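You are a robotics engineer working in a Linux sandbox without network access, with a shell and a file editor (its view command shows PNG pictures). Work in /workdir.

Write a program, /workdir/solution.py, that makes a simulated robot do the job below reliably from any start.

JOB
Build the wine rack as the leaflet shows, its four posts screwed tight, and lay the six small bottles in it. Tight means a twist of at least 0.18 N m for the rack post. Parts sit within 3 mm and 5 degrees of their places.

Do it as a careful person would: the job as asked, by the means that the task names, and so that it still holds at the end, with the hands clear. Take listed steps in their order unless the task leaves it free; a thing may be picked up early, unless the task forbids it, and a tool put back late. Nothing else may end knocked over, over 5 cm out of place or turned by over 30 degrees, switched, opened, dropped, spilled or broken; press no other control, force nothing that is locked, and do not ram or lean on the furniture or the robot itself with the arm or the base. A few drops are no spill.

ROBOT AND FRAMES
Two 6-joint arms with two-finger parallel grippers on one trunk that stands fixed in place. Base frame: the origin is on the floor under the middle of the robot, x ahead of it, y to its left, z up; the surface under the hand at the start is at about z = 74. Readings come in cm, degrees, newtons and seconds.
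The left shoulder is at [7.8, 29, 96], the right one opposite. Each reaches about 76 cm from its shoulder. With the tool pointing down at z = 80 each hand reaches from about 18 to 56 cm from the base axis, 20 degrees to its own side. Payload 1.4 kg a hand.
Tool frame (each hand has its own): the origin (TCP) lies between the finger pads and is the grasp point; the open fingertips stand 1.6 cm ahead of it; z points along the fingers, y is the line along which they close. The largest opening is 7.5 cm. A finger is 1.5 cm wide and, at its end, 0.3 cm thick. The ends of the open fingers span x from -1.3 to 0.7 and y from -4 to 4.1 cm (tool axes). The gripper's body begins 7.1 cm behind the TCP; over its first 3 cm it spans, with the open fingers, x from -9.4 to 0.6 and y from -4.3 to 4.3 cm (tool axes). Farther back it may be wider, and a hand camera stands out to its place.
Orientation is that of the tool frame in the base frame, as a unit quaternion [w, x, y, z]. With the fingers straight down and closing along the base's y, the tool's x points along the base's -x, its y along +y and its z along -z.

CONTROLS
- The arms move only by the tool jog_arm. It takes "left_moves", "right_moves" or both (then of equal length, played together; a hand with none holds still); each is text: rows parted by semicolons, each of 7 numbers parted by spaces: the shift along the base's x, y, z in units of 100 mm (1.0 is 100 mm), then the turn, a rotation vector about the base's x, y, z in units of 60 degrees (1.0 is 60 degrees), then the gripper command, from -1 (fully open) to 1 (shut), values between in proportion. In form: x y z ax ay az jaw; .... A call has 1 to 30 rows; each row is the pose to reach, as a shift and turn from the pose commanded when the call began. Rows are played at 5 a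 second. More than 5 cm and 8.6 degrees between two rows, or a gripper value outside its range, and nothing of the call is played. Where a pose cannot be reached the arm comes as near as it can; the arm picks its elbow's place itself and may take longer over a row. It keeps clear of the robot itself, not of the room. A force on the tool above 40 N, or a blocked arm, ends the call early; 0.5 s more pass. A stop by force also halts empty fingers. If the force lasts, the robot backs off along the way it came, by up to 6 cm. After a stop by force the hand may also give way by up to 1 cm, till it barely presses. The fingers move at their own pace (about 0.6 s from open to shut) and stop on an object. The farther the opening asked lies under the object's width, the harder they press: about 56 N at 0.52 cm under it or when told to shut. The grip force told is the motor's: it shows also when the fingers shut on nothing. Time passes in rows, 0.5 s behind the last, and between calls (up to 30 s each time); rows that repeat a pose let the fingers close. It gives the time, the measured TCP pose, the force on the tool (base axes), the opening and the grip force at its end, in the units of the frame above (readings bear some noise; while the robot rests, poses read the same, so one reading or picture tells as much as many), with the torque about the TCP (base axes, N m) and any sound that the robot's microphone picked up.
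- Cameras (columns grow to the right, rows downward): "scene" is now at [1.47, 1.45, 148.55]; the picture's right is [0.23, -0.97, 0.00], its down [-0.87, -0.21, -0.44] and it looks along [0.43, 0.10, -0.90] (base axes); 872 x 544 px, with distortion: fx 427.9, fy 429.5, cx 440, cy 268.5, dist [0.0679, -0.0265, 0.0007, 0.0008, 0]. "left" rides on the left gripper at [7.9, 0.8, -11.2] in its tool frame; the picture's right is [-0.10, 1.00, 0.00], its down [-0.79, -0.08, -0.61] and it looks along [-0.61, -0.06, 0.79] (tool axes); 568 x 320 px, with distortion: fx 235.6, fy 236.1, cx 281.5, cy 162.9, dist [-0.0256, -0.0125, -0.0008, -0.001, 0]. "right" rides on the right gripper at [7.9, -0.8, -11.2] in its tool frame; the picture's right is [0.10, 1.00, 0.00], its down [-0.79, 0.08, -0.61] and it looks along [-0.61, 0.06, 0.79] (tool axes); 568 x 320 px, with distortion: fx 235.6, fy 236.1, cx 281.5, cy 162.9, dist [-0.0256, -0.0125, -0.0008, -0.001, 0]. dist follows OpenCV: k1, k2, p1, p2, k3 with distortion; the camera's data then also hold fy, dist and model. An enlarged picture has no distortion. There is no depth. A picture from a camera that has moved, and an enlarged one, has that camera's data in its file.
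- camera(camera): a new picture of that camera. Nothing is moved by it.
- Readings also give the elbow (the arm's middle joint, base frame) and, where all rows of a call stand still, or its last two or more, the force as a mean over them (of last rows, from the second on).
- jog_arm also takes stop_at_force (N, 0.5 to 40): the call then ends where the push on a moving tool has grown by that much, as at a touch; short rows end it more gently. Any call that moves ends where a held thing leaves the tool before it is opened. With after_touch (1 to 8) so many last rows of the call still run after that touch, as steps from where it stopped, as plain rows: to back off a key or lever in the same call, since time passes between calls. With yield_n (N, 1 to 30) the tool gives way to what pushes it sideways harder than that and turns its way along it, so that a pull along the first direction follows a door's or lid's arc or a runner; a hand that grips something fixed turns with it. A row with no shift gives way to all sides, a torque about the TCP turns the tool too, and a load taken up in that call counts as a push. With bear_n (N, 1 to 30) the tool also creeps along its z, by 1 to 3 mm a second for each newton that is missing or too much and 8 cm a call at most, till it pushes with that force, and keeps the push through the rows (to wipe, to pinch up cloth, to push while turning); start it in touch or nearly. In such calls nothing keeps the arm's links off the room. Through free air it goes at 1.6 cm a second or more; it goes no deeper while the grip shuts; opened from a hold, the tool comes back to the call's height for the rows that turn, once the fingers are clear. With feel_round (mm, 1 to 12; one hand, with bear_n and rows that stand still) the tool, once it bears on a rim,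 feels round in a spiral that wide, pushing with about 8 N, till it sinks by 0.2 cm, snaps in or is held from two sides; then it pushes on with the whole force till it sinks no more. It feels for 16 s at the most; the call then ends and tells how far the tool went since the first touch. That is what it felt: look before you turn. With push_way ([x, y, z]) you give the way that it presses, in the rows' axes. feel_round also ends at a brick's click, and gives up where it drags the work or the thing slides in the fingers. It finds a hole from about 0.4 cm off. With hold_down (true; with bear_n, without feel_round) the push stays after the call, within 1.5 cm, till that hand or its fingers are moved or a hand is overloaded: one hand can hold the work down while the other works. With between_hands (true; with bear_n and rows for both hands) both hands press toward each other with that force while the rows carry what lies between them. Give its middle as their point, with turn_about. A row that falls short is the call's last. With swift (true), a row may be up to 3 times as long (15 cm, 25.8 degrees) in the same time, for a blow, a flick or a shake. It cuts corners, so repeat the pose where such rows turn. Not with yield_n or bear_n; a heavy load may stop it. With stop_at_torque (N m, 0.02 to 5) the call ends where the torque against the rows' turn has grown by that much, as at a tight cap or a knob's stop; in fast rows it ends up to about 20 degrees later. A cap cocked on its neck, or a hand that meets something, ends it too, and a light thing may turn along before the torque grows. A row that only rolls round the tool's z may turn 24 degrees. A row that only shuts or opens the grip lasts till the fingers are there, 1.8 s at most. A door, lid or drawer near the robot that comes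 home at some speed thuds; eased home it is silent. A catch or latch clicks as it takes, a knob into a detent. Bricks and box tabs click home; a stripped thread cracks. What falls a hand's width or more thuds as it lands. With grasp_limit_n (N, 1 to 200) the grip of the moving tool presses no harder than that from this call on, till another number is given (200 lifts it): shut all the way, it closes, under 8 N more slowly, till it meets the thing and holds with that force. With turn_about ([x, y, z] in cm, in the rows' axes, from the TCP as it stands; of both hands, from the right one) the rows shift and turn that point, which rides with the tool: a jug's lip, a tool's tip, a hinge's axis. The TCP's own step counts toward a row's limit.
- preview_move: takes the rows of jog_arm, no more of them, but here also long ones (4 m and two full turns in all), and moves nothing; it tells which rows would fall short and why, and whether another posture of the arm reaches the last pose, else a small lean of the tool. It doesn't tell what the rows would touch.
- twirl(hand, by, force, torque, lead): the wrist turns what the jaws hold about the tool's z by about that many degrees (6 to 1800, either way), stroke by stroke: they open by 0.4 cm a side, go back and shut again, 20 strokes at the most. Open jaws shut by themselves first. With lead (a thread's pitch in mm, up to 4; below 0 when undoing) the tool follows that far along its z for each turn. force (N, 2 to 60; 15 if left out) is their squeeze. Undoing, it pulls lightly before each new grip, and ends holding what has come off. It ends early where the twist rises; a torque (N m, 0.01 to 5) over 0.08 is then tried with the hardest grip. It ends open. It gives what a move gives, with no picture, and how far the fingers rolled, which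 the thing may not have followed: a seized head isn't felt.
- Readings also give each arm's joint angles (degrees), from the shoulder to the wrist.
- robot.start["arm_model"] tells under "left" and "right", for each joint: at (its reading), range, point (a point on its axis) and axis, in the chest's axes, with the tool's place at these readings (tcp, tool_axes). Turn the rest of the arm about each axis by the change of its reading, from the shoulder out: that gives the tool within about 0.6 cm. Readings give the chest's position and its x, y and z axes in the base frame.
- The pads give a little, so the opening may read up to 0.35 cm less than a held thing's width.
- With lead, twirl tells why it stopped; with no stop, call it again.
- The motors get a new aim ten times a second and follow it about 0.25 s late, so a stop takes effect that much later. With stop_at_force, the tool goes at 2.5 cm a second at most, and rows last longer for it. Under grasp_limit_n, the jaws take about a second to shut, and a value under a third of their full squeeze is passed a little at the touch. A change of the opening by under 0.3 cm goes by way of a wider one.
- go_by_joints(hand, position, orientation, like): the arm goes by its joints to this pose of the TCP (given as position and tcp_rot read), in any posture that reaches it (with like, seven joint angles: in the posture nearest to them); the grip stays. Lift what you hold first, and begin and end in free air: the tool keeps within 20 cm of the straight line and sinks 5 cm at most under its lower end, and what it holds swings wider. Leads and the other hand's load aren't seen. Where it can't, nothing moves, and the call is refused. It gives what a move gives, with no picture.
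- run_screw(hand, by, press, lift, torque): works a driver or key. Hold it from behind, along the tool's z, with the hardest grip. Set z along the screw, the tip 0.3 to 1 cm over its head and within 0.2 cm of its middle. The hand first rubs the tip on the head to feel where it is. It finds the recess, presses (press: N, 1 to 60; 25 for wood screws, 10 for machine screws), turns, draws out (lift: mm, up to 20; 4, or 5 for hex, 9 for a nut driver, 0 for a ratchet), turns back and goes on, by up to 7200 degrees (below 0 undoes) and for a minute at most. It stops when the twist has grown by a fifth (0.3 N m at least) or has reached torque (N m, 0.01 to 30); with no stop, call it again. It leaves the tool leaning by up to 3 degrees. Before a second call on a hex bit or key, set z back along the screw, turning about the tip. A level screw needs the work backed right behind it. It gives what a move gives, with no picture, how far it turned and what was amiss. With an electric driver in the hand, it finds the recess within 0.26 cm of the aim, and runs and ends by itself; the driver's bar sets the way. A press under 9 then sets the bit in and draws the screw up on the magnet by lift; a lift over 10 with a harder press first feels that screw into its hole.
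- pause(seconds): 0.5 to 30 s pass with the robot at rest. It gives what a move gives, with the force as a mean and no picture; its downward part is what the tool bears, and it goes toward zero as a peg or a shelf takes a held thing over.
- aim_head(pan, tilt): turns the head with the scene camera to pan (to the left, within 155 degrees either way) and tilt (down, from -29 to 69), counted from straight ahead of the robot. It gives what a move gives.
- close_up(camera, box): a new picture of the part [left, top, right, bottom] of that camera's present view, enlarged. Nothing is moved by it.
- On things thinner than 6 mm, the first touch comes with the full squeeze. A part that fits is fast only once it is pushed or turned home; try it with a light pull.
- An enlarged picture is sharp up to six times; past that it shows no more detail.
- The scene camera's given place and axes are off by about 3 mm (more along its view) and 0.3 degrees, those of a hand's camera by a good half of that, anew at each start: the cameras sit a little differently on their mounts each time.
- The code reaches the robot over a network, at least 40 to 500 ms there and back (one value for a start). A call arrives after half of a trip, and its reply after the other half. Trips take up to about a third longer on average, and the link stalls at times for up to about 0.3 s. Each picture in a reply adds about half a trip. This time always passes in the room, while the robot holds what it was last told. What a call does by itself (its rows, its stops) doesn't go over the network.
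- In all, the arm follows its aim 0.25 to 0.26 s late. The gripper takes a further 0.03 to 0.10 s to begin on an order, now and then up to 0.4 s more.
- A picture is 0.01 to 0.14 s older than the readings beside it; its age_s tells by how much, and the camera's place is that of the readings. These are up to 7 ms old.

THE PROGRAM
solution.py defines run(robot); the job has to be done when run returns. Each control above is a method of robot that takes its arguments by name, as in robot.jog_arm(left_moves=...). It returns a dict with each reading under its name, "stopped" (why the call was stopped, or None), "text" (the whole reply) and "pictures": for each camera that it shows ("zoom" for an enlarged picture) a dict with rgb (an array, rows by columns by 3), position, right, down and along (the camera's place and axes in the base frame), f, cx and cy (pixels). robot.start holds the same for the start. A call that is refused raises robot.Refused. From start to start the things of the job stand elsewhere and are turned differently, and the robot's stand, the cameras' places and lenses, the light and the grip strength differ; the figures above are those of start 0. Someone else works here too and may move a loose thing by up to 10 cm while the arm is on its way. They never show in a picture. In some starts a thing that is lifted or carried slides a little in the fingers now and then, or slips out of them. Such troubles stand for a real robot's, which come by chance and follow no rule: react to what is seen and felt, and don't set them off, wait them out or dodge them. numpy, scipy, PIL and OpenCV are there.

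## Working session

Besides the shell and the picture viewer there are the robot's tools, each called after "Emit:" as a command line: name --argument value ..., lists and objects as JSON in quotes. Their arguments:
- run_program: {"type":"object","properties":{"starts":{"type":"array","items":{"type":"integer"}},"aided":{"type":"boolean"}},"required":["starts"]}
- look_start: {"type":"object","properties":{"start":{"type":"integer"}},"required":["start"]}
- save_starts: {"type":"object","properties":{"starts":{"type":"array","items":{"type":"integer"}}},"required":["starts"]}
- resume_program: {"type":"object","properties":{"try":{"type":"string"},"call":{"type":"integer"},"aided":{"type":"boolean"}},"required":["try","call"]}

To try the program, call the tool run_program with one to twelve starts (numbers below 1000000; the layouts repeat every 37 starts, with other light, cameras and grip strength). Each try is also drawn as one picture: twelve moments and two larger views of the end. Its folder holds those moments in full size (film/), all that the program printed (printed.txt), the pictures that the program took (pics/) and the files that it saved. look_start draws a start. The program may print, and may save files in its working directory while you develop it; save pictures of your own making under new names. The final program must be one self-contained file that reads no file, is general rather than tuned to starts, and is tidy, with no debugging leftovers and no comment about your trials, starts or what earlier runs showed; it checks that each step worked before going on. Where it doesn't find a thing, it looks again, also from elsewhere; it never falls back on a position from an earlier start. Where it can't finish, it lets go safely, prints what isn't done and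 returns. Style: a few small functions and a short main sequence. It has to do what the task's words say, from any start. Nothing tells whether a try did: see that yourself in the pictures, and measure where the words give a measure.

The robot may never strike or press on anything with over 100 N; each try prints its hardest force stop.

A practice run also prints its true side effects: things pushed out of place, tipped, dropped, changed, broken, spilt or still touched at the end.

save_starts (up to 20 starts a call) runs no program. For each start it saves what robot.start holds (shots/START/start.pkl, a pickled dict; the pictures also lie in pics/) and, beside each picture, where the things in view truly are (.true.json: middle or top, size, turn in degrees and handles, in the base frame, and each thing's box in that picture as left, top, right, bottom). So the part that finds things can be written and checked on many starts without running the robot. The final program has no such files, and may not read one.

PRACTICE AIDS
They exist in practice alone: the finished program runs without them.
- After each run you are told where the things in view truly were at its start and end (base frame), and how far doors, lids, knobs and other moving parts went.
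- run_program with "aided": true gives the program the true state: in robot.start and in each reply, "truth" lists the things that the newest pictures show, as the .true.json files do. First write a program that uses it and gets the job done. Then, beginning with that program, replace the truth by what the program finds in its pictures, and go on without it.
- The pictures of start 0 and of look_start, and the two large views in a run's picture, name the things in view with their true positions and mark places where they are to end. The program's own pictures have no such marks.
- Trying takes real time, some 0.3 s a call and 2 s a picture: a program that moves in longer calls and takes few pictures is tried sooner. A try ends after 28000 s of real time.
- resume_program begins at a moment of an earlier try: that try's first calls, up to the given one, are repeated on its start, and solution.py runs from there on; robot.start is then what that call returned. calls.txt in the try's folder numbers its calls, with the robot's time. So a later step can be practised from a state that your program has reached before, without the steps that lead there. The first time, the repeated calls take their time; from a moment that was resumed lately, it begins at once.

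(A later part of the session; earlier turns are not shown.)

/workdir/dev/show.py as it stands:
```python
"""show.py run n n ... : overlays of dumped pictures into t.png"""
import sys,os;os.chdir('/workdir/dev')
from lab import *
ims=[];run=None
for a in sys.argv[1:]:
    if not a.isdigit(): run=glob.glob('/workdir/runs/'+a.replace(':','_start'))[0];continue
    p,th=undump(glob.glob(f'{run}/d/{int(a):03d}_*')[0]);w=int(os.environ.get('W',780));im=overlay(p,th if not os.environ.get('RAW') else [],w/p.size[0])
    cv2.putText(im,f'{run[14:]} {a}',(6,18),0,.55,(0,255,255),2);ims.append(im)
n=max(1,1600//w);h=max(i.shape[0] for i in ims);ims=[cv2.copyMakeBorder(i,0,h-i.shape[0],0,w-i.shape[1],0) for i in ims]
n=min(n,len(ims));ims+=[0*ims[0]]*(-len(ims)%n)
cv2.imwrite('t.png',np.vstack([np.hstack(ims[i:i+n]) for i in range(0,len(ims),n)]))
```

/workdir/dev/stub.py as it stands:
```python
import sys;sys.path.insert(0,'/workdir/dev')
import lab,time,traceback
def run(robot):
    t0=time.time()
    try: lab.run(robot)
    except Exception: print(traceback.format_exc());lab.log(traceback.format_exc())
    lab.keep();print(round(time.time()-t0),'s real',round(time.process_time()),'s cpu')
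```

```bash
cd /workdir; ls src dev; wc -l src/*; cat dev/build.sh; diff -r src dev/src_035 && echo same
```

```text
dev:
__pycache__
bot.sh
bottles.pkl
build.sh
d
e1.py
e10.py
e11.py
e12.py
e2.py
e3.py
e4.py
e5.py
e6.py
e7.py
e8.py
e9.py
ed.py
end035.txt
ev.py
ev10.py
ev2.py
ev3.npy
ev3.py
ev4.py
ev5.py
ev5finish.npy
ev5watch.npy
ev6.py
ev7.py
ev7finish.npy
ev7watch.npy
ev8.py
ev9.py
hooks.py
kin.py
kin0.py
lab.py
lay0.png
lay1.png
lay2.png
layouts.py
lead1.pkl
lead2.pkl
leafims.pkl
lg.sh
limit.txt
log.txt
looks.pkl
m0.png
m1.png
meas.py
o1.txt
o2.txt
pecks.pkl
prev.pkl
show.py
src_022
src_025
src_027
src_029
src_033
src_034
src_035
stub.py
sum.sh
sv.py
t.png
t1.png
t1.py
t10.py
t11.py
t12.py
t13.py
t14.py
t15.py
t16.py
t17.py
t18.py
t19.py
t2.png
t2.py
t20.py
t21.py
t22.py
t23.py
t24.py
t25.py
t26.py
t27.py
t28.py
t29.py
t3.png
t3.py
t30.py
t31.py
t32.py
t33.py
t34.py
t35.py
t36.py
t37.py
t38.py
t39.py
t4.py
t40.py
t41.py
t42.py
t43.py
t44.py
t45.py
t46.py
t47.py
t48.py
t49.py
t5.py
t50.py
t51.py
t52.py
t53.py
t54.py
t55.py
t56.py
t57.py
t58.py
t59.py
t6.py
t7.py
t8.py
t9.py
vis.py
xl.py

src:
a_geometry.py
b_shapes.py
c_vision.py
d_find.py
e_arm.py
f_cell.py
g_plan.py
h_handle.py
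i_base.py
j_job.py
   129 src/a_geometry.py
   210 src/b_shapes.py
   219 src/c_vision.py
   206 src/d_find.py
   278 src/e_arm.py
   315 src/f_cell.py
   210 src/g_plan.py
   401 src/h_handle.py
    87 src/i_base.py
   133 src/j_job.py
  2188 total
#!/bin/bash
# build.sh final -> self-contained solution.py ; build.sh dev -> logging stub ; build.sh logged -> self-contained with logging
cd /workdir
if [ "$1" = dev ]; then cp dev/stub.py solution.py
elif [ "$1" = logged ]; then
 { echo "import os"; echo "for _k in ('OMP_NUM_THREADS','OPENBLAS_NUM_THREADS'): os.environ[_k]='1'"; cat src/[a-z]_*.py; grep -v "^for _f in\|hooks.py" dev/lab.py; sed "s#float(open('/workdir/dev/limit.txt').read())#$(cat dev/limit.txt)#" dev/hooks.py
   cat <<'P'
_run=run
def run(robot):
    t0=time.time()
    try: _run(robot)
    except Exception: print(traceback.format_exc());log(traceback.format_exc())
    keep();print(round(time.time()-t0),'s real',round(time.process_time()),'s cpu')
P
 } > solution.py
else cat src/[a-z]_*.py > solution.py; fi
wc -l solution.py
same
```

```bash
cd /workdir; cat src/a*; cat src/j*
```

```text
"""Builds the wine rack and lays the six bottles in it. Lengths are in cm, angles in degrees."""
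import contextlib
import copy
import functools
import itertools
from typing import NamedTuple

import cv2
import numpy as np
from scipy import ndimage
from scipy.spatial.transform import Rotation

inv, norm = np.linalg.inv, np.linalg.norm
RNG = np.random.default_rng(0)
TABLE, TABLE_HALF, TRUNK_TOP, TRUNK_FRONT, TRUNK_HALF = 74.0, 60.5, 86.2, 16.5, 44.0
UP = np.array([0.0, 0.0, 1.0])
TWIST_UNITS = np.array([1, 1, 1, *np.radians([1, 1, 1])])


class Trouble(Exception):
    """A step did not work as planned."""


# ---------------------------------------------------------------- poses (4 x 4, or stacks of them)

def unit(v):
    return v / np.maximum(norm(v, axis=-1, keepdims=True), 1e-12)


def shift(x=0.0, y=0.0, z=0.0):
    p = np.stack(np.broadcast_arrays(x, y, z), -1)
    T = np.tile(np.eye(4), p.shape[:-1] + (1, 1))
    T[..., :3, 3] = p
    return T


def turn(axis, degrees):
    a = np.radians(degrees)
    i, j = {'x': (1, 2), 'y': (2, 0), 'z': (0, 1)}[axis]
    T = np.tile(np.eye(4), np.shape(a) + (1, 1))
    T[..., i, i] = T[..., j, j] = np.cos(a)
    T[..., j, i], T[..., i, j] = np.sin(a), -np.sin(a)
    return T


def apply(T, P):
    """Any array of points under one pose, or a list of points under each of many poses."""
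    if T.ndim == 2:
        return (P.reshape(-1, 3) @ T[:3, :3].T + T[:3, 3]).reshape(P.shape)
    return np.swapaxes((T[..., :3, :].reshape(-1, 4) @ np.c_[P, np.ones(len(P))].T).reshape(*T.shape[:-2], 3, len(P)), -1, -2)


def twist(x, centre):
    """The motion that shifts centre by x[:3] and turns about it by the rotation vector x[3:] (radians)."""
    T = shift(*(centre + x[..., :3]).T)
    T[..., :3, :3] = Rotation.from_rotvec(x[..., 3:]).as_matrix()
    return T @ shift(*-centre)


def between(A, B):
    """The twist about A's origin that takes pose A to pose B."""
    R = B[..., :3, :3] @ np.swapaxes(A[..., :3, :3], -1, -2)
    return np.concatenate([B[..., :3, 3] - A[..., :3, 3], Rotation.from_matrix(R).as_rotvec()], -1)


def apart(A, B):
    d = between(A, B)
    return norm(d[..., :3], axis=-1), np.degrees(norm(d[..., 3:], axis=-1))


def straight(A, B, step=1.0, angle=3.0):
    """Poses from A (left out) to B."""
    cm, deg = apart(A, B)
    n = int(max(cm / step, deg / angle)) + 1
    return twist(np.outer(np.arange(1, n + 1) / n, between(A, B)), A[:3, 3]) @ A


def heading(v):
    return np.degrees(np.arctan2(v[..., 1], v[..., 0]))


def spread(cm, deg):
    """Covariance of a twist from its standard deviations."""
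    return np.diag((np.r_[np.broadcast_to(cm, 3), np.broadcast_to(deg, 3)] * TWIST_UNITS) ** 2)


# ---------------------------------------------------------------- the arms' kinematics

SIDE = {'left': 1, 'right': -1}
# The elbow could straighten farther, but a stretched arm sways and sags.
LOWEST = np.array([-148, -88, 37, -88, 2, -118.0])
HIGHEST = np.array([173, 118, 175, 88, 178, 118.0])
UPPER_ARM, FOREARM, WRIST, TOOL = 26.4, (24.5, 0, 6), 7.4, np.array([4.4, 0, 16.63])


def links(side, q):
    """Frames of shoulder, elbow, forearm's end, wrist and tool."""
    q = np.moveaxis(q, -1, 0)
    shoulder = shift(6, 30 * side, 96) @ turn('z', -side * q[0]) @ shift(2) @ turn('y', q[1])
    elbow = shoulder @ shift(z=UPPER_ARM) @ turn('y', q[2] - 90)
    knuckle = elbow @ shift(*FOREARM) @ turn('y', q[3])
    wrist = knuckle @ shift(WRIST)
    tool = wrist @ turn('z', side * (q[4] - 90)) @ turn('x', -side * q[5]) @ turn('y', 90) @ shift(*TOOL)
    return shoulder, elbow, knuckle, wrist, tool


def forward(side, q):
    return links(side, q)[-1]


def inverse(side, T):
    """Joint angles for tool poses; toward a pose that is too far the arm is stretched."""
    w = T[..., :3, 3] - T[..., :3, :3] @ TOOL - [6, 30 * side, 96]
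    M = turn('z', -heading(w)) @ T @ turn('y', -90)
    pitch = np.arctan2(-M[..., 2, 0], M[..., 0, 0])
    r = np.hypot(w[..., 0], w[..., 1]) - WRIST * np.cos(pitch) - 2
    z = w[..., 2] + WRIST * np.sin(pitch)
    d, fore = np.hypot(r, z), norm(FOREARM)
    bend = np.arccos(np.clip((d * d - UPPER_ARM ** 2 - fore ** 2) / (2 * UPPER_ARM * fore), -1, 1))
    q2 = np.arctan2(r, z) - np.arctan2(fore * np.sin(bend), UPPER_ARM + fore * np.cos(bend))
    q3 = bend + np.arctan2(FOREARM[2], FOREARM[0])
    return np.degrees(np.stack([-side * np.radians(heading(w)), q2, q3, pitch - q2 - q3 + np.pi / 2,
                                side * np.arcsin(np.clip(M[..., 1, 0], -1, 1)) + np.pi / 2,
                                side * np.arctan2(M[..., 1, 2], M[..., 1, 1])], -1))


def jacobian(side, q):
    """Twist of the tool for one degree of each joint."""
    return between(forward(side, q), forward(side, q + 0.01 * np.eye(6))).T * 100


# ---------------------------------------------------------------- the job

def rail_slots(z):
    return [(BOTTLE_RAIL, [shift(0, 5.5, z)]), (NECK_RAIL, [shift(0, -5.5, z)])]


def bottle_slots(z):
    return [(BOTTLE, [shift(x, BOTTLE_SHIFT, z + BOTTLE_AXIS) @ turn('x', 90) for x in (-7.5, 0, 7.5)])]


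UPPER, PATIENCE = SLAB + TAB + POST_BODY, 5000
LEAFLET_STEPS = {'the lower rails': rail_slots(SLAB),
                 'the posts': [(POST, [shift(x, y, SLAB + TAB) for x, y, _ in STUDS])],
                 'the lower bottles': bottle_slots(SLAB),
                 'the upper rails': rail_slots(UPPER),
                 'the cross ties': [(TIE, [shift(x, 0, UPPER + TAB) @ turn('z', 90) for x in (-13.5, 13.5)])],
                 'the upper bottles': bottle_slots(UPPER)}


def empty_slots(cell, kind, slots):
    built = [apply(inv(cell.base.T), t.middle) for t in cell.rack if t.kind is kind]
    return [slot for slot in slots if all(norm(apply(slot, kind.middle) - middle) > 2 for middle in built)]


def to_do(cell):
    """The steps of the leaflet that are not done, each with a kind of thing and the slots still empty for it."""
    steps = [(name, kind, empty_slots(cell, kind, slots)) for name, groups in LEAFLET_STEPS.items() for kind, slots in groups]
    return [(name, kind, slots) for name, kind, slots in steps if slots or kind is POST and cell.slack]


def due(cell):
    """The things of the next step, as they would be in their places."""
    return [Thing(kind, cell.base.T @ slot) for _, kind, slots in to_do(cell)[:1] for slot in slots]


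def hemmed_in(cell, thing):
    """Whether the parts that come before the thing's turn would make it hard to take; at its turn, whether the whole rack would."""
    def costs(rack):
        then = copy.copy(cell)
        then.rack, then.things = rack, rack + cell.all(BOARD, LEAFLET)
        return (judge(then, arm, thing, thing.T, grasp)[0].min() + grasp.cost for grasp in GRASPS[thing.kind] for arm in cell.arms)

    steps = list(itertools.takewhile(lambda step: step[1] is not thing.kind, to_do(cell))) or to_do(cell)
    grown = cell.rack + [Thing(kind, cell.base.T @ slot) for _, kind, slots in steps for slot in slots]
    near = cell.base.dist(thing.balls[0], 16).min() < 15
    return near and all(cost > HARD for cost in costs(grown)) and min(costs(grown)) > min(costs(cell.rack)) + 1.5


def next_step(cell):
    _, kind, slots = to_do(cell)[0]
    urgent = [t for t in cell.loose() if cell.wary and hemmed_in(cell, t)]
    if urgent and all(t.kind is not kind for t in urgent):
        return step_aside(cell, urgent[0])
    if not cell.loose([kind]):
        raise Trouble(f'no {kind.name} was found')
    return best_step(cell, [t for t in urgent or cell.loose() if t.kind is kind], cell.base.T @ np.array(slots))


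def work(cell):
    """Does the next thing that has to be done."""
    if len(cell.rack) == 1:
        if not base_is_placed(cell):
            return drag_base(cell)
        cell.base.T = cell.base.T @ BASE.symmetries[int(cell.base.T[0, 1] < 0)]
    if cell.slack:
        arm, grasp = reach_into_rack(cell, cell.slack[0], GRASPS[POST][:1], 7)
        return tighten(cell, arm, cell.slack[0], grasp)
    if cell.rack[-1].kind is not BOTTLE:
        cell.slides = 0
    elif to_do(cell)[0][1] is not BOTTLE:
        true_up(cell)
    perform(cell, next_step(cell))


def free_hand(cell, arm, urgent):
    """Leaves the hand empty and clear of everything."""
    if arm.held and arm.width < EMPTY:
        cell.things.remove(arm.held)
        arm.held = None
    if arm.held and urgent:
        leave_here(cell, arm)
    elif arm.held:
        if cell.clearance(arm, arm.q) < 2:
            lift(cell, arm, LIFT)
        put_away(cell, arm)
    elif not arm.parked and cell.clearance(arm, arm.q) < 1.5:
        let_go(arm)


def persist(cell):
    """Works till all is done. After a trouble, everything is put down and looked for anew."""
    troubles, built = [], 0
    for _ in range(150):
        try:
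            if troubles and troubles[-1]:
                for arm in cell.arms:
                    free_hand(cell, arm, troubles[-4:] == [True] * 4)
                survey(cell, troubles[-2:] != [True] * 2, due(cell))
            if not to_do(cell):
                return true_up(cell)
            cell.wary = not any(troubles[-1:])
            work(cell)
            troubles.append(False)
        except (Trouble, ValueError) as trouble:
            print(f'trouble: {trouble}')
            troubles.append(True)
        if len(cell.rack) - len(cell.slack) > built:
            troubles, built = troubles[-1:], len(cell.rack) - len(cell.slack)
        if sum(troubles) > 10 or cell.link.now['t'] > PATIENCE:
            return


def clear_away(cell):
    for arm, urgent in itertools.product(cell.arms, (False, True)):
        try:
            free_hand(cell, arm, urgent)
            cell.park(arm)
        except Trouble as trouble:
            print(f'trouble: {trouble}')


def run(robot):
    cell = Cell(robot)
    try:
        get_ready(cell)
    except Trouble as trouble:
        return print(f'{trouble}; nothing is done')
    persist(cell)
    clear_away(cell)
    left = dict.fromkeys(name for name, _, _ in to_do(cell))
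    print(f'not done: {", ".join(left)}' if left else 'done')
```

```bash
cd /workdir; cat src/h*
```

```text
# ---------------------------------------------------------------- taking things and putting them down

def sight(cell, arm, body, cov, least=0.5):
    """Looks with the hand's camera and makes sure of where these things, one body, are, as far as they show."""
    picture, _ = cell.look(arm)
    share, count = cell.track([picture], body, cov)
    if share < least and count >= FEW:
        raise Trouble(f'the {body[0].kind.name} is not where it was')
    return picture


def two_views(cell, arm, thing):
    """Enlarged pictures of a thing at the rack, from the hand and from the head. Both cameras are placed by the rack."""
    whole = sight(cell, arm, cell.rack, sliding(0.3, 0.7))
    near, above = arm.picture(GRIP_VIEW), cell.close_up(cell.rack + [thing])
    above.T = inv(search([above], cell.rack, cell.things, cell.base.middle, spread([0.3, 0.3, 0.1], [0.05, 0.05, 0.5]))) @ above.T
    adjust([whole, near, above], cell.rack, cell.things,
           [([whole, near], arm.T[:3, 3], spread(0.2, 0.4)), ([above], cell.base.middle, spread(0.2, [0.05, 0.05, 0.4]))], (3, 2, 1.5))
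    return [near, above]


def reach_for(cell, step, body):
    """Brings the open fingers round the step's thing (a part of body), looking at it again and again on the way."""
    arm, tool = step.arm, step.source @ step.grasp.G
    hold, openings = inv(body[0].T) @ tool, (3.0, 2.4, 1.9, 1.4)
    costs = [judge(cell, arm, step.thing, step.source, step.grasp, opening=opening)[0][0] + 0.25 * k for k, opening in enumerate(openings)]
    q, margin = arm.reach(shift(z=np.array([12.0, 8, 4, 0])) @ tool @ shift(z=-APPROACH))
    arm.set_jaw(step.grasp.width + openings[np.argmin(costs)])
    cell.travel(arm, q[np.argmax(np.minimum(margin / 2, cell.clearance(arm, q)).clip(max=1.5))])
    picture, _ = cell.look(arm)
    if cell.wary and weed(cell, picture):
        raise Trouble('something has been moved')
    cell.track([picture], body, leeway(body[0], 0.5))
    cell.travel(arm, arm.joints(body[0].T @ hold @ shift(z=-APPROACH)))
    sight(cell, arm, body, leeway(body[0], 0.5), 0.67 if cell.wary and step.thing.kind not in (BOTTLE, STUD) else 0.5)
    arm.glide(body[0].T @ hold @ shift(z=-0.55 * APPROACH))
    sight(cell, arm, body, leeway(body[0], 0.25))
    arm.glide(body[0].T @ hold @ shift(z=-0.4 * APPROACH))
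    arm.settle(body[0].T @ hold @ shift(z=-0.4 * APPROACH), 0.3)
    arm.glide(body[0].T @ hold)
    arm.settle(body[0].T @ hold, 0.2)


def reach_into_rack(cell, thing, grasps, sweep=1):
    """Brings the fingers round a thing that is built in. Gives the arm and the grasp that it chose."""
    holds = list(itertools.product(cell.arms, grasps))
    costs = np.array([judge(cell, arm, thing, thing.T, grasp, sweep)[0] + grasp.cost for arm, grasp in holds])
    hold, way = np.unravel_index(costs.argmin(), costs.shape)
    if costs.min() > BLOCKED / 2:
        raise Trouble(f'the {thing.kind.name} is out of reach')
    thing.T = thing.T @ thing.kind.symmetries[way]
    reach_for(cell, Step(0, holds[hold][0], thing, holds[hold][1], thing.T, thing.T, True, []), cell.rack)
    return holds[hold]


def shut(arm, grasp, force):
    arm.set_jaw(0, grasp_limit_n=force)
    if abs(arm.width - grasp.width) > 0.4:
        arm.push([arm.aim] * 5)
    if abs(arm.width - grasp.width) > 0.4:
        arm.set_jaw(grasp.width + 2)
        raise Trouble('the fingers did not close on it')


def squared(kind, grip):
    """The thing's pose in the hand once the pads have centred it and turned it to fit."""
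    across = unit(np.cross(grip[:3, 2], [0, 1, 0]))
    side = np.cross(across, grip[:3, 2]) if kind.round else grip[:3, 1]
    grip = twist(np.r_[0, 0, 0, np.cross(side * np.sign(side[1]), [0, 1, 0])], np.zeros(3)) @ grip
    return shift(y=-grip[1, 3]) @ grip


def see_grip(cell, arm, pictures, doubt=1.0):
    """Sees how the held thing sits in the fingers; it may have slid or turned between the pads. False if it is not made out."""
    axes = np.kron(np.eye(2), arm.T[:3, :3])
    slight, slid = spread(0.25, [0.7, doubt, 0.7]), spread([0.9, 0.2, 0.9], [0.8, 9, 0.8])
    tries, before = [], arm.held.T
    for cov, handicap in ((slight, 0), (slid, 0.06), (slid, 0.06)):
        arm.held.T = before
        tries.append((cell.track(pictures, [arm.held], axes @ cov @ axes.T, arm.T[:3, 3])[0] - handicap, arm.held.T))
        if tries[-1][0] > 0.82:
            break
    share, arm.held.T = max(tries, key=lambda pair: pair[0])
    arm.grip = inv(arm.T) @ arm.held.T
    return share > 0.45


def check_grip(cell, arm, pictures, doubt=1.0):
    if arm.width < EMPTY or not see_grip(cell, arm, pictures, doubt):
        raise Trouble(f'the {arm.held.kind.name} does not sit in the fingers as it should')


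def lift(cell, arm, height):
    """Raises what the hand holds; from under something it is first drawn out sideways."""
    def crush(aside):
        way = np.r_[np.linspace(0 * UP, aside, 4), aside + np.linspace(0 * UP, height * UP, 6)]
        q, margin = arm.nearest(shift(*way.T) @ arm.T)
        gaps = cell.gaps(*arm.balls(q, arm.width, loaded=True), [arm.held])
        return sum(max(0, min(gap[0], 0) - 0.3 - gap.min()) for gap in gaps.values()) + 0.1 * norm(aside) + 9 * (margin[:4].min() < 0)

    aside = min(np.vstack([0 * UP, *(ring(0.3 * UP, radius, 12)[0] for radius in (1.5, 3, 4.5, 6))]), key=crush)
    if aside.any():
        arm.glide(shift(*aside) @ arm.T, 0.7, free=False)
    top = shift(z=height) @ arm.T
    for _ in range(3):
        if (top - arm.T)[2, 3] > 1.2:
            arm.withdraw(top)


def pick(cell, step):
    arm, thing, planned = step.arm, step.thing, inv(step.thing.T) @ step.source
    cell.misses.append((arm, step.source @ step.grasp.G))
    reach_for(cell, step, [thing])
    shut(arm, step.grasp, 200)
    arm.held, arm.grip = thing, squared(thing.kind, inv(arm.T) @ thing.T @ planned)
    lift(cell, arm, LIFT + 2 * (thing.kind is BOTTLE))
    check_grip(cell, arm, [arm.picture(GRIP_VIEW)], 2)
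    cell.misses.pop()


def let_go(arm, opening=1.5):
    arm.relax()
    arm.held = None
    arm.set_jaw(max(arm.jaw, arm.width + opening * (arm.jaw == 0)))
    arm.withdraw(arm.T @ shift(z=-APPROACH))


def carry(cell, arm, goal, height=LIFT):
    cell.travel(arm, arm.joints(shift(z=height) @ goal @ inv(arm.grip)))


def set_down(cell, arm, goal):
    thing = arm.held
    carry(cell, arm, goal)
    cell.look(arm)
    see_grip(cell, arm, [arm.picture(GRIP_VIEW)])
    for height in (2, 0.8):
        arm.glide(shift(z=height) @ goal @ inv(arm.grip))
    arm.glide(shift(z=-0.35) @ goal @ inv(arm.grip), 0.5, free=False)
    reached = shift(*(thing.T - goal)[:2, 3]) @ goal
    let_go(arm, 2)
    thing.T = reached
    sight(cell, arm, [thing], leeway(thing, 0.7))


def put_away(cell, arm):
    """Puts what the hand holds on the nearest free spot."""
    thing, grasp = arm.held, Grasp(inv(arm.grip), arm.width, 0)
    spots, costs = free_spots(cell, thing, thing.kind.rests[:1 + thing.kind.round], 300)
    for spot in spots[np.argsort(costs + 3 * (cell.base.dist(spots[:, :3, 3]) < 5))]:
        ways = judge(cell, arm, thing, spot, grasp)[0]
        if ways.min() < BLOCKED / 2:
            return set_down(cell, arm, spot @ thing.kind.symmetries[ways.argmin()])
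    raise Trouble(f'no room to put the {thing.kind.name} down')


def leave_here(cell, arm):
    """Lowers what the hand holds till it meets something, and lets go."""
    q, margin = arm.nearest(shift(z=-np.arange(0, 40, 0.5)) @ arm.T)
    arm.follow(q[:1 + np.cumprod((margin > 0) & (cell.clearance(arm, q) > -0.3))[1:].sum()], free=False)
    let_go(arm)


# ---------------------------------------------------------------- building things in

SEEN_TOO_NEAR, BACKLASH = 0.11, 0.1


class Fitting:
    """The thing that an arm holds, and its place in the base's frame."""

    def __init__(self, cell, arm, place):
        self.cell, self.arm, self.thing, self.place = cell, arm, arm.held, place
        self.aside = np.eye(4)

    def tool(self, height):
        return shift(z=height) @ self.cell.base.T @ self.place @ self.aside @ inv(self.arm.grip)

    def off(self, place):
        """How far the thing's ends are from a place, in the base's axes."""
        ends = self.thing.kind.ends
        return apply(inv(self.cell.base.T) @ self.thing.T, ends) - apply(place, ends)

    @property
    def miss(self):
        return self.off(self.place)

    def watch(self, doubt=1.0):
        check_grip(self.cell, self.arm, two_views(self.cell, self.arm, self.thing), doubt)

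    def arrive(self, height):
        """Brings the thing over its place, and makes sure that the hand has room there with the grip as it now is."""
        cell, arm = self.cell, self.arm
        carry(cell, arm, cell.base.T @ self.place, max(LIFT, height + 3))
        self.watch()
        centres, radii = arm.balls(arm.joints(self.tool(0)))
        if min(cell.gaps(centres, radii, [self.thing]).values()) < -0.5:
            raise Trouble(f'the {self.thing.kind.name} has slid in the fingers')

    def hover(self, height, within):
        """Comes down in steps. As they all go one way the joints' friction stays the same, and each can make up for the last one's error."""
        for attempt in range(3):
            for above in (1.9, 1.2, 0.6, 0):
                self.arm.glide(self.tool(height + above))
                if attempt == 0 and above > 1.5:
                    self.watch()
                if self.miss[:, 2].min() > height + above + 2:
                    raise Trouble(f'something is in the way of the {self.thing.kind.name}')
            if norm(self.off(self.place @ self.aside)[:2 - (self.thing.kind is POST), :2], axis=1).max() < within * (1 + attempt / 3):
                return

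    def thread(self, pin, seat):
        """Puts the thing's holes over pins that reach so high above its place, till it is no higher than seat."""
        self.arrive(pin)
        for attempt in range(20):
            self.hover(pin + 0.3, 0.12)
            self.arm.glide(self.tool(pin - 1), 0.5, free=False)
            for size in (None, 0.3, 0.6, 0.8):
                self.watch(2)
                highest = self.miss[:, 2].max()
                if highest < seat and np.abs(self.miss[0, :2]).max() < 0.3:
                    return
                if highest > pin - 0.3 or size == 0.8 or np.abs(self.miss[:, :2]).max() > 0.6:
                    break
                if size:
                    self.arm.wiggle(self.tool(seat - 1.3), size)
                else:
                    self.arm.glide(self.tool(seat - 1), 0.6, free=False)
            self.arm.withdraw(shift(z=pin + 1.5 - self.miss[:, 2].min()) @ self.arm.T)
            x, y, yaw = RNG.normal(size=3) * min(0.025 * attempt, 0.1)
            self.aside = shift(x, y) @ turn('z', 3 * yaw)
        raise Trouble(f'the {self.thing.kind.name} does not go on')

    def lay(self):
        """Lays a bottle into the notches. The hand's camera looks along it, and so sees it a little too near."""
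        self.aside = shift(z=SEEN_TOO_NEAR)
        self.arrive(0)
        for attempt in range(6):
            self.hover(0.4, 0.2)
            self.arm.glide(self.tool(-0.3), 0.5, free=False)
            self.watch(2)
            miss = self.miss + [0, SEEN_TOO_NEAR, 0]
            if (np.abs(miss) < [0.25 + 0.02 * attempt, 0.13 + 0.02 * attempt, 0.35 + 0.05 * attempt]).all():
                return
            across, along_axis = miss[:, :2].mean(0).clip(-0.5, 0.5)
            self.aside = self.aside @ shift(-0.5 * across, 0, 0.7 * along_axis)
        raise Trouble('the bottle does not lie well')

    def finish(self):
        """Lets go, and sees that the thing sits in its place."""
        cell, thing = self.cell, self.thing
        let_go(self.arm)
        thing.T = cell.base.T @ self.place
        pictures = two_views(cell, self.arm, thing)
        seen = any(cell.track(pictures, [thing], spread(cm, deg))[0] > 0.55 for cm, deg in ((0.3, 1), (0.6, 4), (0.6, 4), (1.5, 8)))
        if not seen or (np.abs(self.miss) > ([0.6, 0.55, 0.8] if thing.kind is BOTTLE else [0.4, 0.4, 0.6])).any():
            raise Trouble(f'the {thing.kind.name} does not sit in its place')
        thing.T = cell.base.T @ shift(y=self.miss[:, 1].mean() / 2 * (thing.kind is BOTTLE)) @ self.place
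        cell.rack.append(thing)


# ---------------------------------------------------------------- screwing the posts

SQUEEZE, FREE, TIGHT, LONGEST_STROKE = 200, 0.22, 0.42, 165


def stroke_ends(cell, arm, post, grasp):
    """The angles about the post, counted from its x, between which the hand is free to turn."""
    free = judge(cell, arm, post, post.T, grasp, opening=2.4)[0] < BLOCKED / 2
    up, down = (15 * np.argmin(np.r_[way[:12], False]) for way in (free[1:], free[:0:-1]))
    if up + down < 45:
        raise Trouble('no room to turn the post')
    up = min(up, max(LONGEST_STROKE - down, (LONGEST_STROKE + up - down) / 2))
    return up, -min(down, LONGEST_STROKE - up)


def screw(cell, arm, post, grasp):
    """Turns a post, which the fingers are round, stroke by stroke till it withstands a firm twist."""
    top, bottom = stroke_ends(cell, arm, post, grasp)

    def angle():
        return heading((inv(post.T) @ arm.T @ inv(grasp.G))[:3, 0])

    def arc(by, tool, height):
        turns = turn('z', np.linspace(0, by, 2 + int(abs(by) / 7.5))[1:])
        return arm.nearest(post.T @ shift(z=height) @ turns @ inv(post.T) @ tool)[0]

    def withstands(tool):
        for by in (5, 9, 13):
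            arm.push(arm.leads(arc(-by, tool, 0)[[-1, -1, -1]]))
            if not FREE < arm.torque[2] < TIGHT:
                break
        return arm.torque[2] >= TIGHT

    for stroke in range(1900 // int(top - bottom)):
        shut(arm, grasp, SQUEEZE)
        if stroke and withstands(arm.T):
            return let_go(arm, 2.4)
        if angle() > bottom + 5:
            arm.play(arm.leads(arc(bottom - angle(), arm.T, -0.15)), stop_at_torque=0.3)
        arm.held = None
        arm.set_jaw(grasp.width + 2.4)
        arm.follow(arc(top - angle(), post.T @ turn('z', angle()) @ grasp.G, 0.1))
        if stroke % 4 == 0:
            sight(cell, arm, cell.rack, sliding(0.3, 0.7))
        arm.settle(shift(z=0.1) @ post.T @ turn('z', top) @ grasp.G, 0.2)
    raise Trouble('the post does not get tight')


def tighten(cell, arm, post, grasp):
    """Screws the post, and sees that it has gone all the way down."""
    screw(cell, arm, post, grasp)
    seen = Thing(POST, post.T)
    pictures, others = two_views(cell, arm, post), [t for t in cell.things if t is not post]
    adjust(pictures, [seen], others, [([seen], seen.middle, spread([0.1, 0.1, 0.4], 0.5))], (8, 5, 3, 2, 1.5))
    if support(pictures, [seen], others)[0] < 0.5 or seen.middle[2] - post.middle[2] > 0.3:
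        raise Trouble('the post is not screwed down')
    cell.slack.remove(post)


# ---------------------------------------------------------------- truing the bottles

def stray(cell, bottle):
    """How far a bottle in the rack lies from its place, along the base's y."""
    return (inv(cell.base.T) @ bottle.T)[1, 3] - BOTTLE_SHIFT


def measure_bottles(cell, bottles):
    """Sees where bottles lie in their notches. A hand looks along them, so the head does it, with the arms out of the way."""
    for arm in cell.arms:
        cell.park(arm)
    picture, axes = cell.close_up(cell.rack, 20), np.kron(np.eye(2), cell.base.T[:3, :3])
    if cell.track([picture], cell.rack, sliding(0.5, 1.5))[0] < 0.5 or weed(cell, picture, bottles):
        raise Trouble('a part has left its place')
    frame = [t for t in cell.rack if t.kind is not BOTTLE]
    adjust([picture], frame, cell.things, [([picture], cell.base.middle, spread(0.2, [0.05, 0.05, 0.4]))], (3, 2, 1.5))
    for bottle in bottles:
        cell.track([picture], [bottle], axes @ spread([0.03, 0.7, 0.01], 0.05) @ axes.T)


def slide(cell, bottle):
    """Grips a bottle in the rack and moves it along its axis to its place."""
    arm, grasp = reach_into_rack(cell, bottle, [grasp for grasp in GRASPS[BOTTLE] if grasp.final])
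    shut(arm, grasp, 200)
    arm.relax()
    start, axis, beyond = arm.T, cell.base.T[:3, 1] * -np.sign(stray(cell, bottle)), 0
    by = abs(stray(cell, bottle)) + BACKLASH
    for _ in range(6):
        arm.glide(shift(*axis * (by + beyond)) @ start, 0.5, free=False)
        lack = by - (arm.T - start)[:3, 3] @ axis
        if abs(lack) < 0.05:
            break
        beyond += 0.7 * lack
    bottle.T = shift(*axis * (by - lack - BACKLASH)) @ bottle.T
    let_go(arm)


def true_up(cell):
    """Slides the bottles of the layer just laid till all of them lie in their places."""
    while True:
        bottles = [t for t in cell.rack[-3:] if t.kind is BOTTLE]
        measure_bottles(cell, bottles)
        worst = max(bottles, key=lambda bottle: abs(stray(cell, bottle)))
        if abs(stray(cell, worst)) < 0.17 or cell.slides >= 6:
            return
        cell.slides += 1
        slide(cell, worst)


# ---------------------------------------------------------------- one carry

def build_in(cell, step, place):
    fitting, thing = Fitting(cell, step.arm, place), step.thing
    if thing.kind is POST:
        fitting.thread(STUD_TOP - SLAB - TAB, 0.7)
        step.arm.held, thing.T = None, cell.base.T @ place
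        cell.rack.append(thing)
        cell.slack.append(thing)
        return tighten(cell, step.arm, thing, step.grasp)
    if thing.kind is BOTTLE:
        fitting.lay()
    else:
        fitting.thread((STUD_TOP if place[2, 3] < STUD_TOP else SLAB + TAB + POST.size[2]) - place[2, 3], 0.5)
    fitting.finish()


def perform(cell, step):
    """Makes one carry; or, if things are in its way, takes one of them aside."""
    for _ in range(3):
        if step.blockers:
            step = step_aside(cell, step.blockers[0])
    if step.blockers:
        raise Trouble(f'too much is in the way of the {step.thing.kind.name}')
    place = inv(cell.base.T) @ step.goal
    pick(cell, step)
    if step.final:
        build_in(cell, step, place)
    else:
        set_down(cell, step.arm, step.goal)
```

```bash
cd /workdir; dev/build.sh final; python -m pyflakes solution.py 2>&1 | head; python - <<'E'
import ast,re
s=open('solution.py').read()
t=ast.parse(s)
names=[]
for n in ast.walk(t):
    if isinstance(n,(ast.FunctionDef,ast.ClassDef)): names.append(n.name)
for n in t.body:
    if isinstance(n,ast.Assign):
        for x in n.targets:
            for y in ast.walk(x):
                if isinstance(y,ast.Name): names.append(y.id)
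    if isinstance(n,(ast.Import,ast.ImportFrom)):
        for a in n.names: names.append(a.asname or a.name)
for n in names:
    if len(re.findall(r'\b'+re.escape(n)+r'\b',s))<2: print('unused',n)
E
grep -n "print(\|open(\|log(\|pickle\|truth\|debug" solution.py; grep -n "#" solution.py; cat dev/hooks.py | head -120
```

```text
2188 solution.py
python3.13: No module named pyflakes
unused run
457:        tones = np.log(cv2.blur(self.rgb, (3, 3)) + np.float32(6)) @ np.float32([[1 / 3, 1, 0], [1 / 3, -1.42, 1], [1 / 3, 0.42, -1]])
2162:            print(f'trouble: {trouble}')
2176:            print(f'trouble: {trouble}')
2184:        return print(f'{trouble}; nothing is done')
2188:    print(f'not done: {", ".join(left)}' if left else 'done')
24:# ---------------------------------------------------------------- poses (4 x 4, or stacks of them)
87:# ---------------------------------------------------------------- the arms' kinematics
90:# The elbow could straighten farther, but a stretched arm sways and sags.
132:# ---------------------------------------------------------------- shapes: distance, edges and balls that fill them
342:# ---------------------------------------------------------------- pictures, and fitting the things' edges to them
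345:# Bounds of brightness, redness and yellowness (logarithms), counted from the table's wood.
561:# ---------------------------------------------------------------- finding things
767:# ---------------------------------------------------------------- the robot
841:        # The hand starts turned by some degrees from its reading, but only some millimetres beside it.
907:    # -------- moving
1011:    # -------- the joints' errors: a lasting part, one that changes with the posture, and a shift of the whole arm
1045:# ---------------------------------------------------------------- the cell: what is where, looking at it, and moving through it
1082:    # -------- looking
1155:    # -------- moving
1227:# ---------------------------------------------------------------- taking stock
1360:# ---------------------------------------------------------------- planning how a thing gets to its place
1439:    # The robot keeps its arms off the trunk by their readings, not by where they truly are.
1570:# ---------------------------------------------------------------- taking things and putting them down
1733:# ---------------------------------------------------------------- building things in
1831:# ---------------------------------------------------------------- screwing the posts
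1890:# ---------------------------------------------------------------- truing the bottles
1939:# ---------------------------------------------------------------- one carry
1971:# ---------------------------------------------------------------- dragging the base to where both arms reach it
2058:# ---------------------------------------------------------------- the job
def callers():
    f=sys._getframe(1);L=[]
    while f and len(L)<7: L.append(f.f_code.co_name);f=f.f_back
    return L
def truth_of(c,t):
    L=[r for r in c.link.now.get('truth',[]) if KINDS.get(r['name']) is t.kind]
    if not L: return ''
    r=min(L,key=lambda r:norm(t.middle-r['centre']));return f"true-model {np.array(r['centre'])-t.middle} yaw {r['yaw']} tilt {r['tilt']}"
def sname(s): return f"{s.arm.name[0]} {nm(s.thing)} g{[g is s.grasp for g in GRASPS[s.thing.kind]].index(True)} cost {s.cost:.1f} -> {s.goal[:3,3]} {'FINAL' if s.final else ''} {[nm(b) for b in s.blockers]}"
@wrap(G,'pick')
def _(old,c,s):
    log('PICK',f'call {NCALL[0]}',sname(s),truth_of(c,s.thing));old(c,s);log(' picked',s.arm.width,'grip',tw(inv(s.grasp.G),s.arm.grip))
@wrap(G,'perform')
def _(old,c,s):
    if s.blockers: log('BLOCKED',sname(s))
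    old(c,s)
@wrap(G,'shut')
def _(old,arm,g,f):
    try: old(arm,g,f)
    finally: log('  shut',arm.width)
@wrap(G,'survey')
def _(old,c,*a): log('SURVEY',f'call {NCALL[0]}',*a);old(c,*a)
@wrap(G,'follow_leads')
def _(old,c,*a):
    n=len(c.things);old(c,*a)
    if c.things[n:]: log(' ADDED',[f'{nm(t)} {truth_of(c,t)}' for t in c.things[n:]],'lacking',[k.name for k in lacking(c)])
@wrap(G,'next_lookout')
def _(old,c,i,*a):
    t=time.process_time();r=old(c,i,*a);log(' LOOKOUT',r[0].name,r[1].round(),forward(r[0].side,r[1])[:3,3].round(),i[r[2]].sum().round(1),i.sum().round(1),f'{time.process_time()-t:.1f}s');return r
@wrap(G,'work')
def _(old,c):
    if c.link.now['t']>float(open('/workdir/dev/limit.txt').read()): raise KeyError('time limit')
    try: old(c)
    except ValueError: log('CRASH',traceback.format_exc());raise
@wrap(G,'tighten')
def _(old,c,arm,post,g):
    try: old(c,arm,post,g)
    finally: log('FINISH',nm(post),truth_of(c,post),'| base',truth_of(c,c.base))
@wrap(G,'adjust')
def _(old,ps,ts,others,groups,*a,**k):
    r=old(ps,ts,others,groups,*a,**k);who=callers()[2]
    if who=='tighten': log(' post seen',r[0]/TWIST_UNITS,support(ps,ts,others),[dump(p,others+ts,'post') for p in ps])
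    if who=='two_views': log('  views',r[0]/np.tile(TWIST_UNITS,2))
    return r
@wrap(G,'haul')
def _(old,arm,way):
    r=old(arm,way);log('  haul',way,r,CELL[0].link.now[arm.name+'_contact_force']);return r
@wrap(Fitting,'hover')
def _(old,f,*a):
    n=NCALL[0];old(f,*a);log(' hover',NCALL[0]-n,f.miss.ravel())
@wrap(G,'drag_base')
def _(old,c):
    log('DRAG',f'call {NCALL[0]}',c.base.middle,heading(c.base.T[:3,0]).round(1),truth_of(c,c.base));old(c)
@wrap(G,'weed')
def _(old,c,p,*a):
    r=old(c,p,*a)
    if r: log(' WEEDED',[nm(t) for t in r])
    return r
@wrap(Fitting,'watch')
def _(old,f,*a):
    old(f,*a);log(' watch miss',f.miss.ravel(),truth_of(f.cell,f.thing),'| base',truth_of(f.cell,f.cell.base))
@wrap(Fitting,'finish')
def _(old,f):
    try: old(f)
    finally: log('FINISH',nm(f.thing),'miss',f.miss.ravel(),truth_of(f.cell,f.thing),'| base',truth_of(f.cell,f.cell.base))
@wrap(Arm,'wiggle')
def _(old,arm,T,size,*a):
    old(arm,T,size,*a);log('  wiggle',size,tw(T,arm.T),CELL[0].link.now[arm.name+'_contact_force'])
@wrap(Arm,'play')
def _(old,arm,aims,*a,**k):
    q=arm.q;r=old(arm,aims,*a,**k)
    if 'stop_at_torque' in k or len(aims)==3 and 'withstands' in callers():
        log('  stroke' if k else '  trial',(r or '')[11:50],'J6',q[5].round(1),arm.q[5].round(1),'z',arm.T[2,3].round(2),'w',arm.width,arm.torque,CELL[0].link.now[arm.name+'_contact_force'],truth_of(CELL[0],CELL[0].slack[0])[-20:].replace('yaw','Y'))
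    return r
_tinit=Trouble.__init__
def _t(self,*a): Exception.__init__(self,*a);log('TROUBLE',f'call {NCALL[0]}',*a)
Trouble.__init__=_t
@wrap(G,'clear_away')
def _(old,c):
    old(c)
    p=c.close_up(c.rack,20);log('ENDVIEW',dump(p,c.things,'end'),c.track([p],c.rack,sliding(.5,1.5)),[f"{t.kind.name[:6]} %.2f %.2f"%refine(p,Thing(t.kind,t.T),[o for o in c.things if o is not t],spread(.3,[.5,.5,2])) for t in c.rack[1:]])
def true_strays(c,bs):
    tr=c.link.now.get('truth',[]);B=c.base.T;P=[apply(inv(B),np.array(x['centre']))[:2] for x in tr if x['name'] in('slate base','rack post')]
    if len(P)<3: return ''
    P=np.array(P);N=np.r_[STUDS[:,:2],[[0,0]]];N=N[norm(P[:,None]-N,axis=2).argmin(1)]
    A=np.r_[np.c_[np.ones(len(N)),0*N[:,0],-N[:,1]],np.c_[0*N[:,0],np.ones(len(N)),N[:,0]]];x=np.linalg.lstsq(A,np.r_[(P-N)[:,0],(P-N)[:,1]],rcond=None)[0]
    Bt=B@shift(x[0],x[1])@turn('z',np.degrees(x[2]))
    return np.array([apply(inv(Bt),np.array(min((q for q in tr if 'merlot' in q['name']),key=lambda q:norm(b.middle-q['centre']))['centre']))[1]-.35 for b in bs])
@wrap(G,'measure_bottles')
def _(old,c,bs):
    old(c,bs);log('MEASURED',f'call {NCALL[0]}',np.array([stray(c,b) for b in bs]),'true',true_strays(c,bs))
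@wrap(G,'slide')
def _(old,c,b):
    log('SLIDE',nm(b),round(stray(c,b),2));old(c,b);log('SLID',round(stray(c,b),2))
```

```bash
cd /workdir; for d in runs/035_*; do echo == $d; grep -h "MEASURED\|SLID" $d/*.txt | cut -c1-110; done | head -200; ls runs/035_start225
```

```text
== runs/035_start225
 1235.0 MEASURED call 822 [-0.29 -0.13  0.03] true 
 1235.0 SLIDE bottle(38,-13,79.5) -0.29
 1265.4 SLID -0.03
 1275.4 MEASURED call 843 [ 0.02 -0.14  0.03] true 
 1667.9 MEASURED call 1153 [-0.02 -0.14  0.04] true 
== runs/035_start226
 1582.4 MEASURED call 746 [0.01 0.19 0.01] true 
 1582.4 SLIDE bottle(39,5,79.6) 0.19
 1628.5 SLID 0.1
 1640.8 MEASURED call 770 [ 0.01  0.15 -0.  ] true 
 2129.7 MEASURED call 1033 [-0.02  0.   -0.15] true 
== runs/035_start229
 1316.8 MEASURED call 754 [ 0.09  0.16 -0.03] true 
 1712.8 MEASURED call 1049 [ 0.15 -0.06  0.19] true 
 1712.8 SLIDE bottle(39,-11,88.2) 0.19
 1746.2 SLID 0.02
 1755.1 MEASURED call 1072 [ 0.13 -0.06  0.08] true 
== runs/035_start231
 1252.8 MEASURED call 711 [0.18 0.06 0.17] true 
 1252.8 SLIDE bottle(35,2,79.4) 0.18
 1283.2 SLID 0.04
 1293.8 MEASURED call 731 [0.16 0.06 0.17] true 
 1293.8 SLIDE bottle(34,10,79.5) 0.17
 1325.5 SLID 0.04
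 1335.9 MEASURED call 754 [0.15 0.06 0.14] true 
 1771.0 MEASURED call 1089 [-0.11 -0.01  0.03] true 
== runs/035_start235
 1789.1 MEASURED call 932 [0.01 0.1  0.1 ] true 
 2300.0 MEASURED call 1221 [ 0.11 -0.03 -0.1 ] true 
== runs/035_start238
 1622.0 MEASURED call 1146 [-0.07 -0.05  0.01] true 
 2075.3 MEASURED call 1505 [-0.09  0.02  0.15] true 
== runs/035_start241
 1204.5 MEASURED call 647 [-0.11  0.15  0.01] true 
 1725.9 MEASURED call 999 [0.13 0.09 0.1 ] true 
== runs/035_start242
 1253.9 MEASURED call 673 [ 0.   -0.15  0.  ] true 
 1760.5 MEASURED call 997 [-0.03  0.16 -0.09] true 
== runs/035_start243
 1528.4 MEASURED call 897 [0.15 0.03 0.16] true 
 2011.8 MEASURED call 1208 [-0.05  0.06 -0.07] true 
== runs/035_start244
 1613.5 MEASURED call 926 [-0.   -0.05  0.04] true 
 2096.7 MEASURED call 1243 [0.2  0.04 0.13] true 
 2096.7 SLIDE bottle(41,-2,88.2) 0.2
 2135.3 SLID 0.03
 2146.7 MEASURED call 1268 [0.14 0.03 0.13] true 
== runs/035_start247
 1319.9 MEASURED call 780 [-0.07 -0.03  0.  ] true 
 1776.4 MEASURED call 1104 [ 0.08  0.12 -0.03] true 
== runs/035_start252
 1355.8 MEASURED call 842 [ 0.02 -0.15  0.03] true 
 1798.1 MEASURED call 1163 [-0.18 -0.09  0.15] true 
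 1798.1 SLIDE bottle(41,-7,88.1) -0.18
 1831.8 SLID 0.01
 1842.2 MEASURED call 1185 [ 0.04 -0.1   0.14] true 
calls.txt
d
film
film.png
log.txt
pics
printed.txt
solution.py
states.pkl
```

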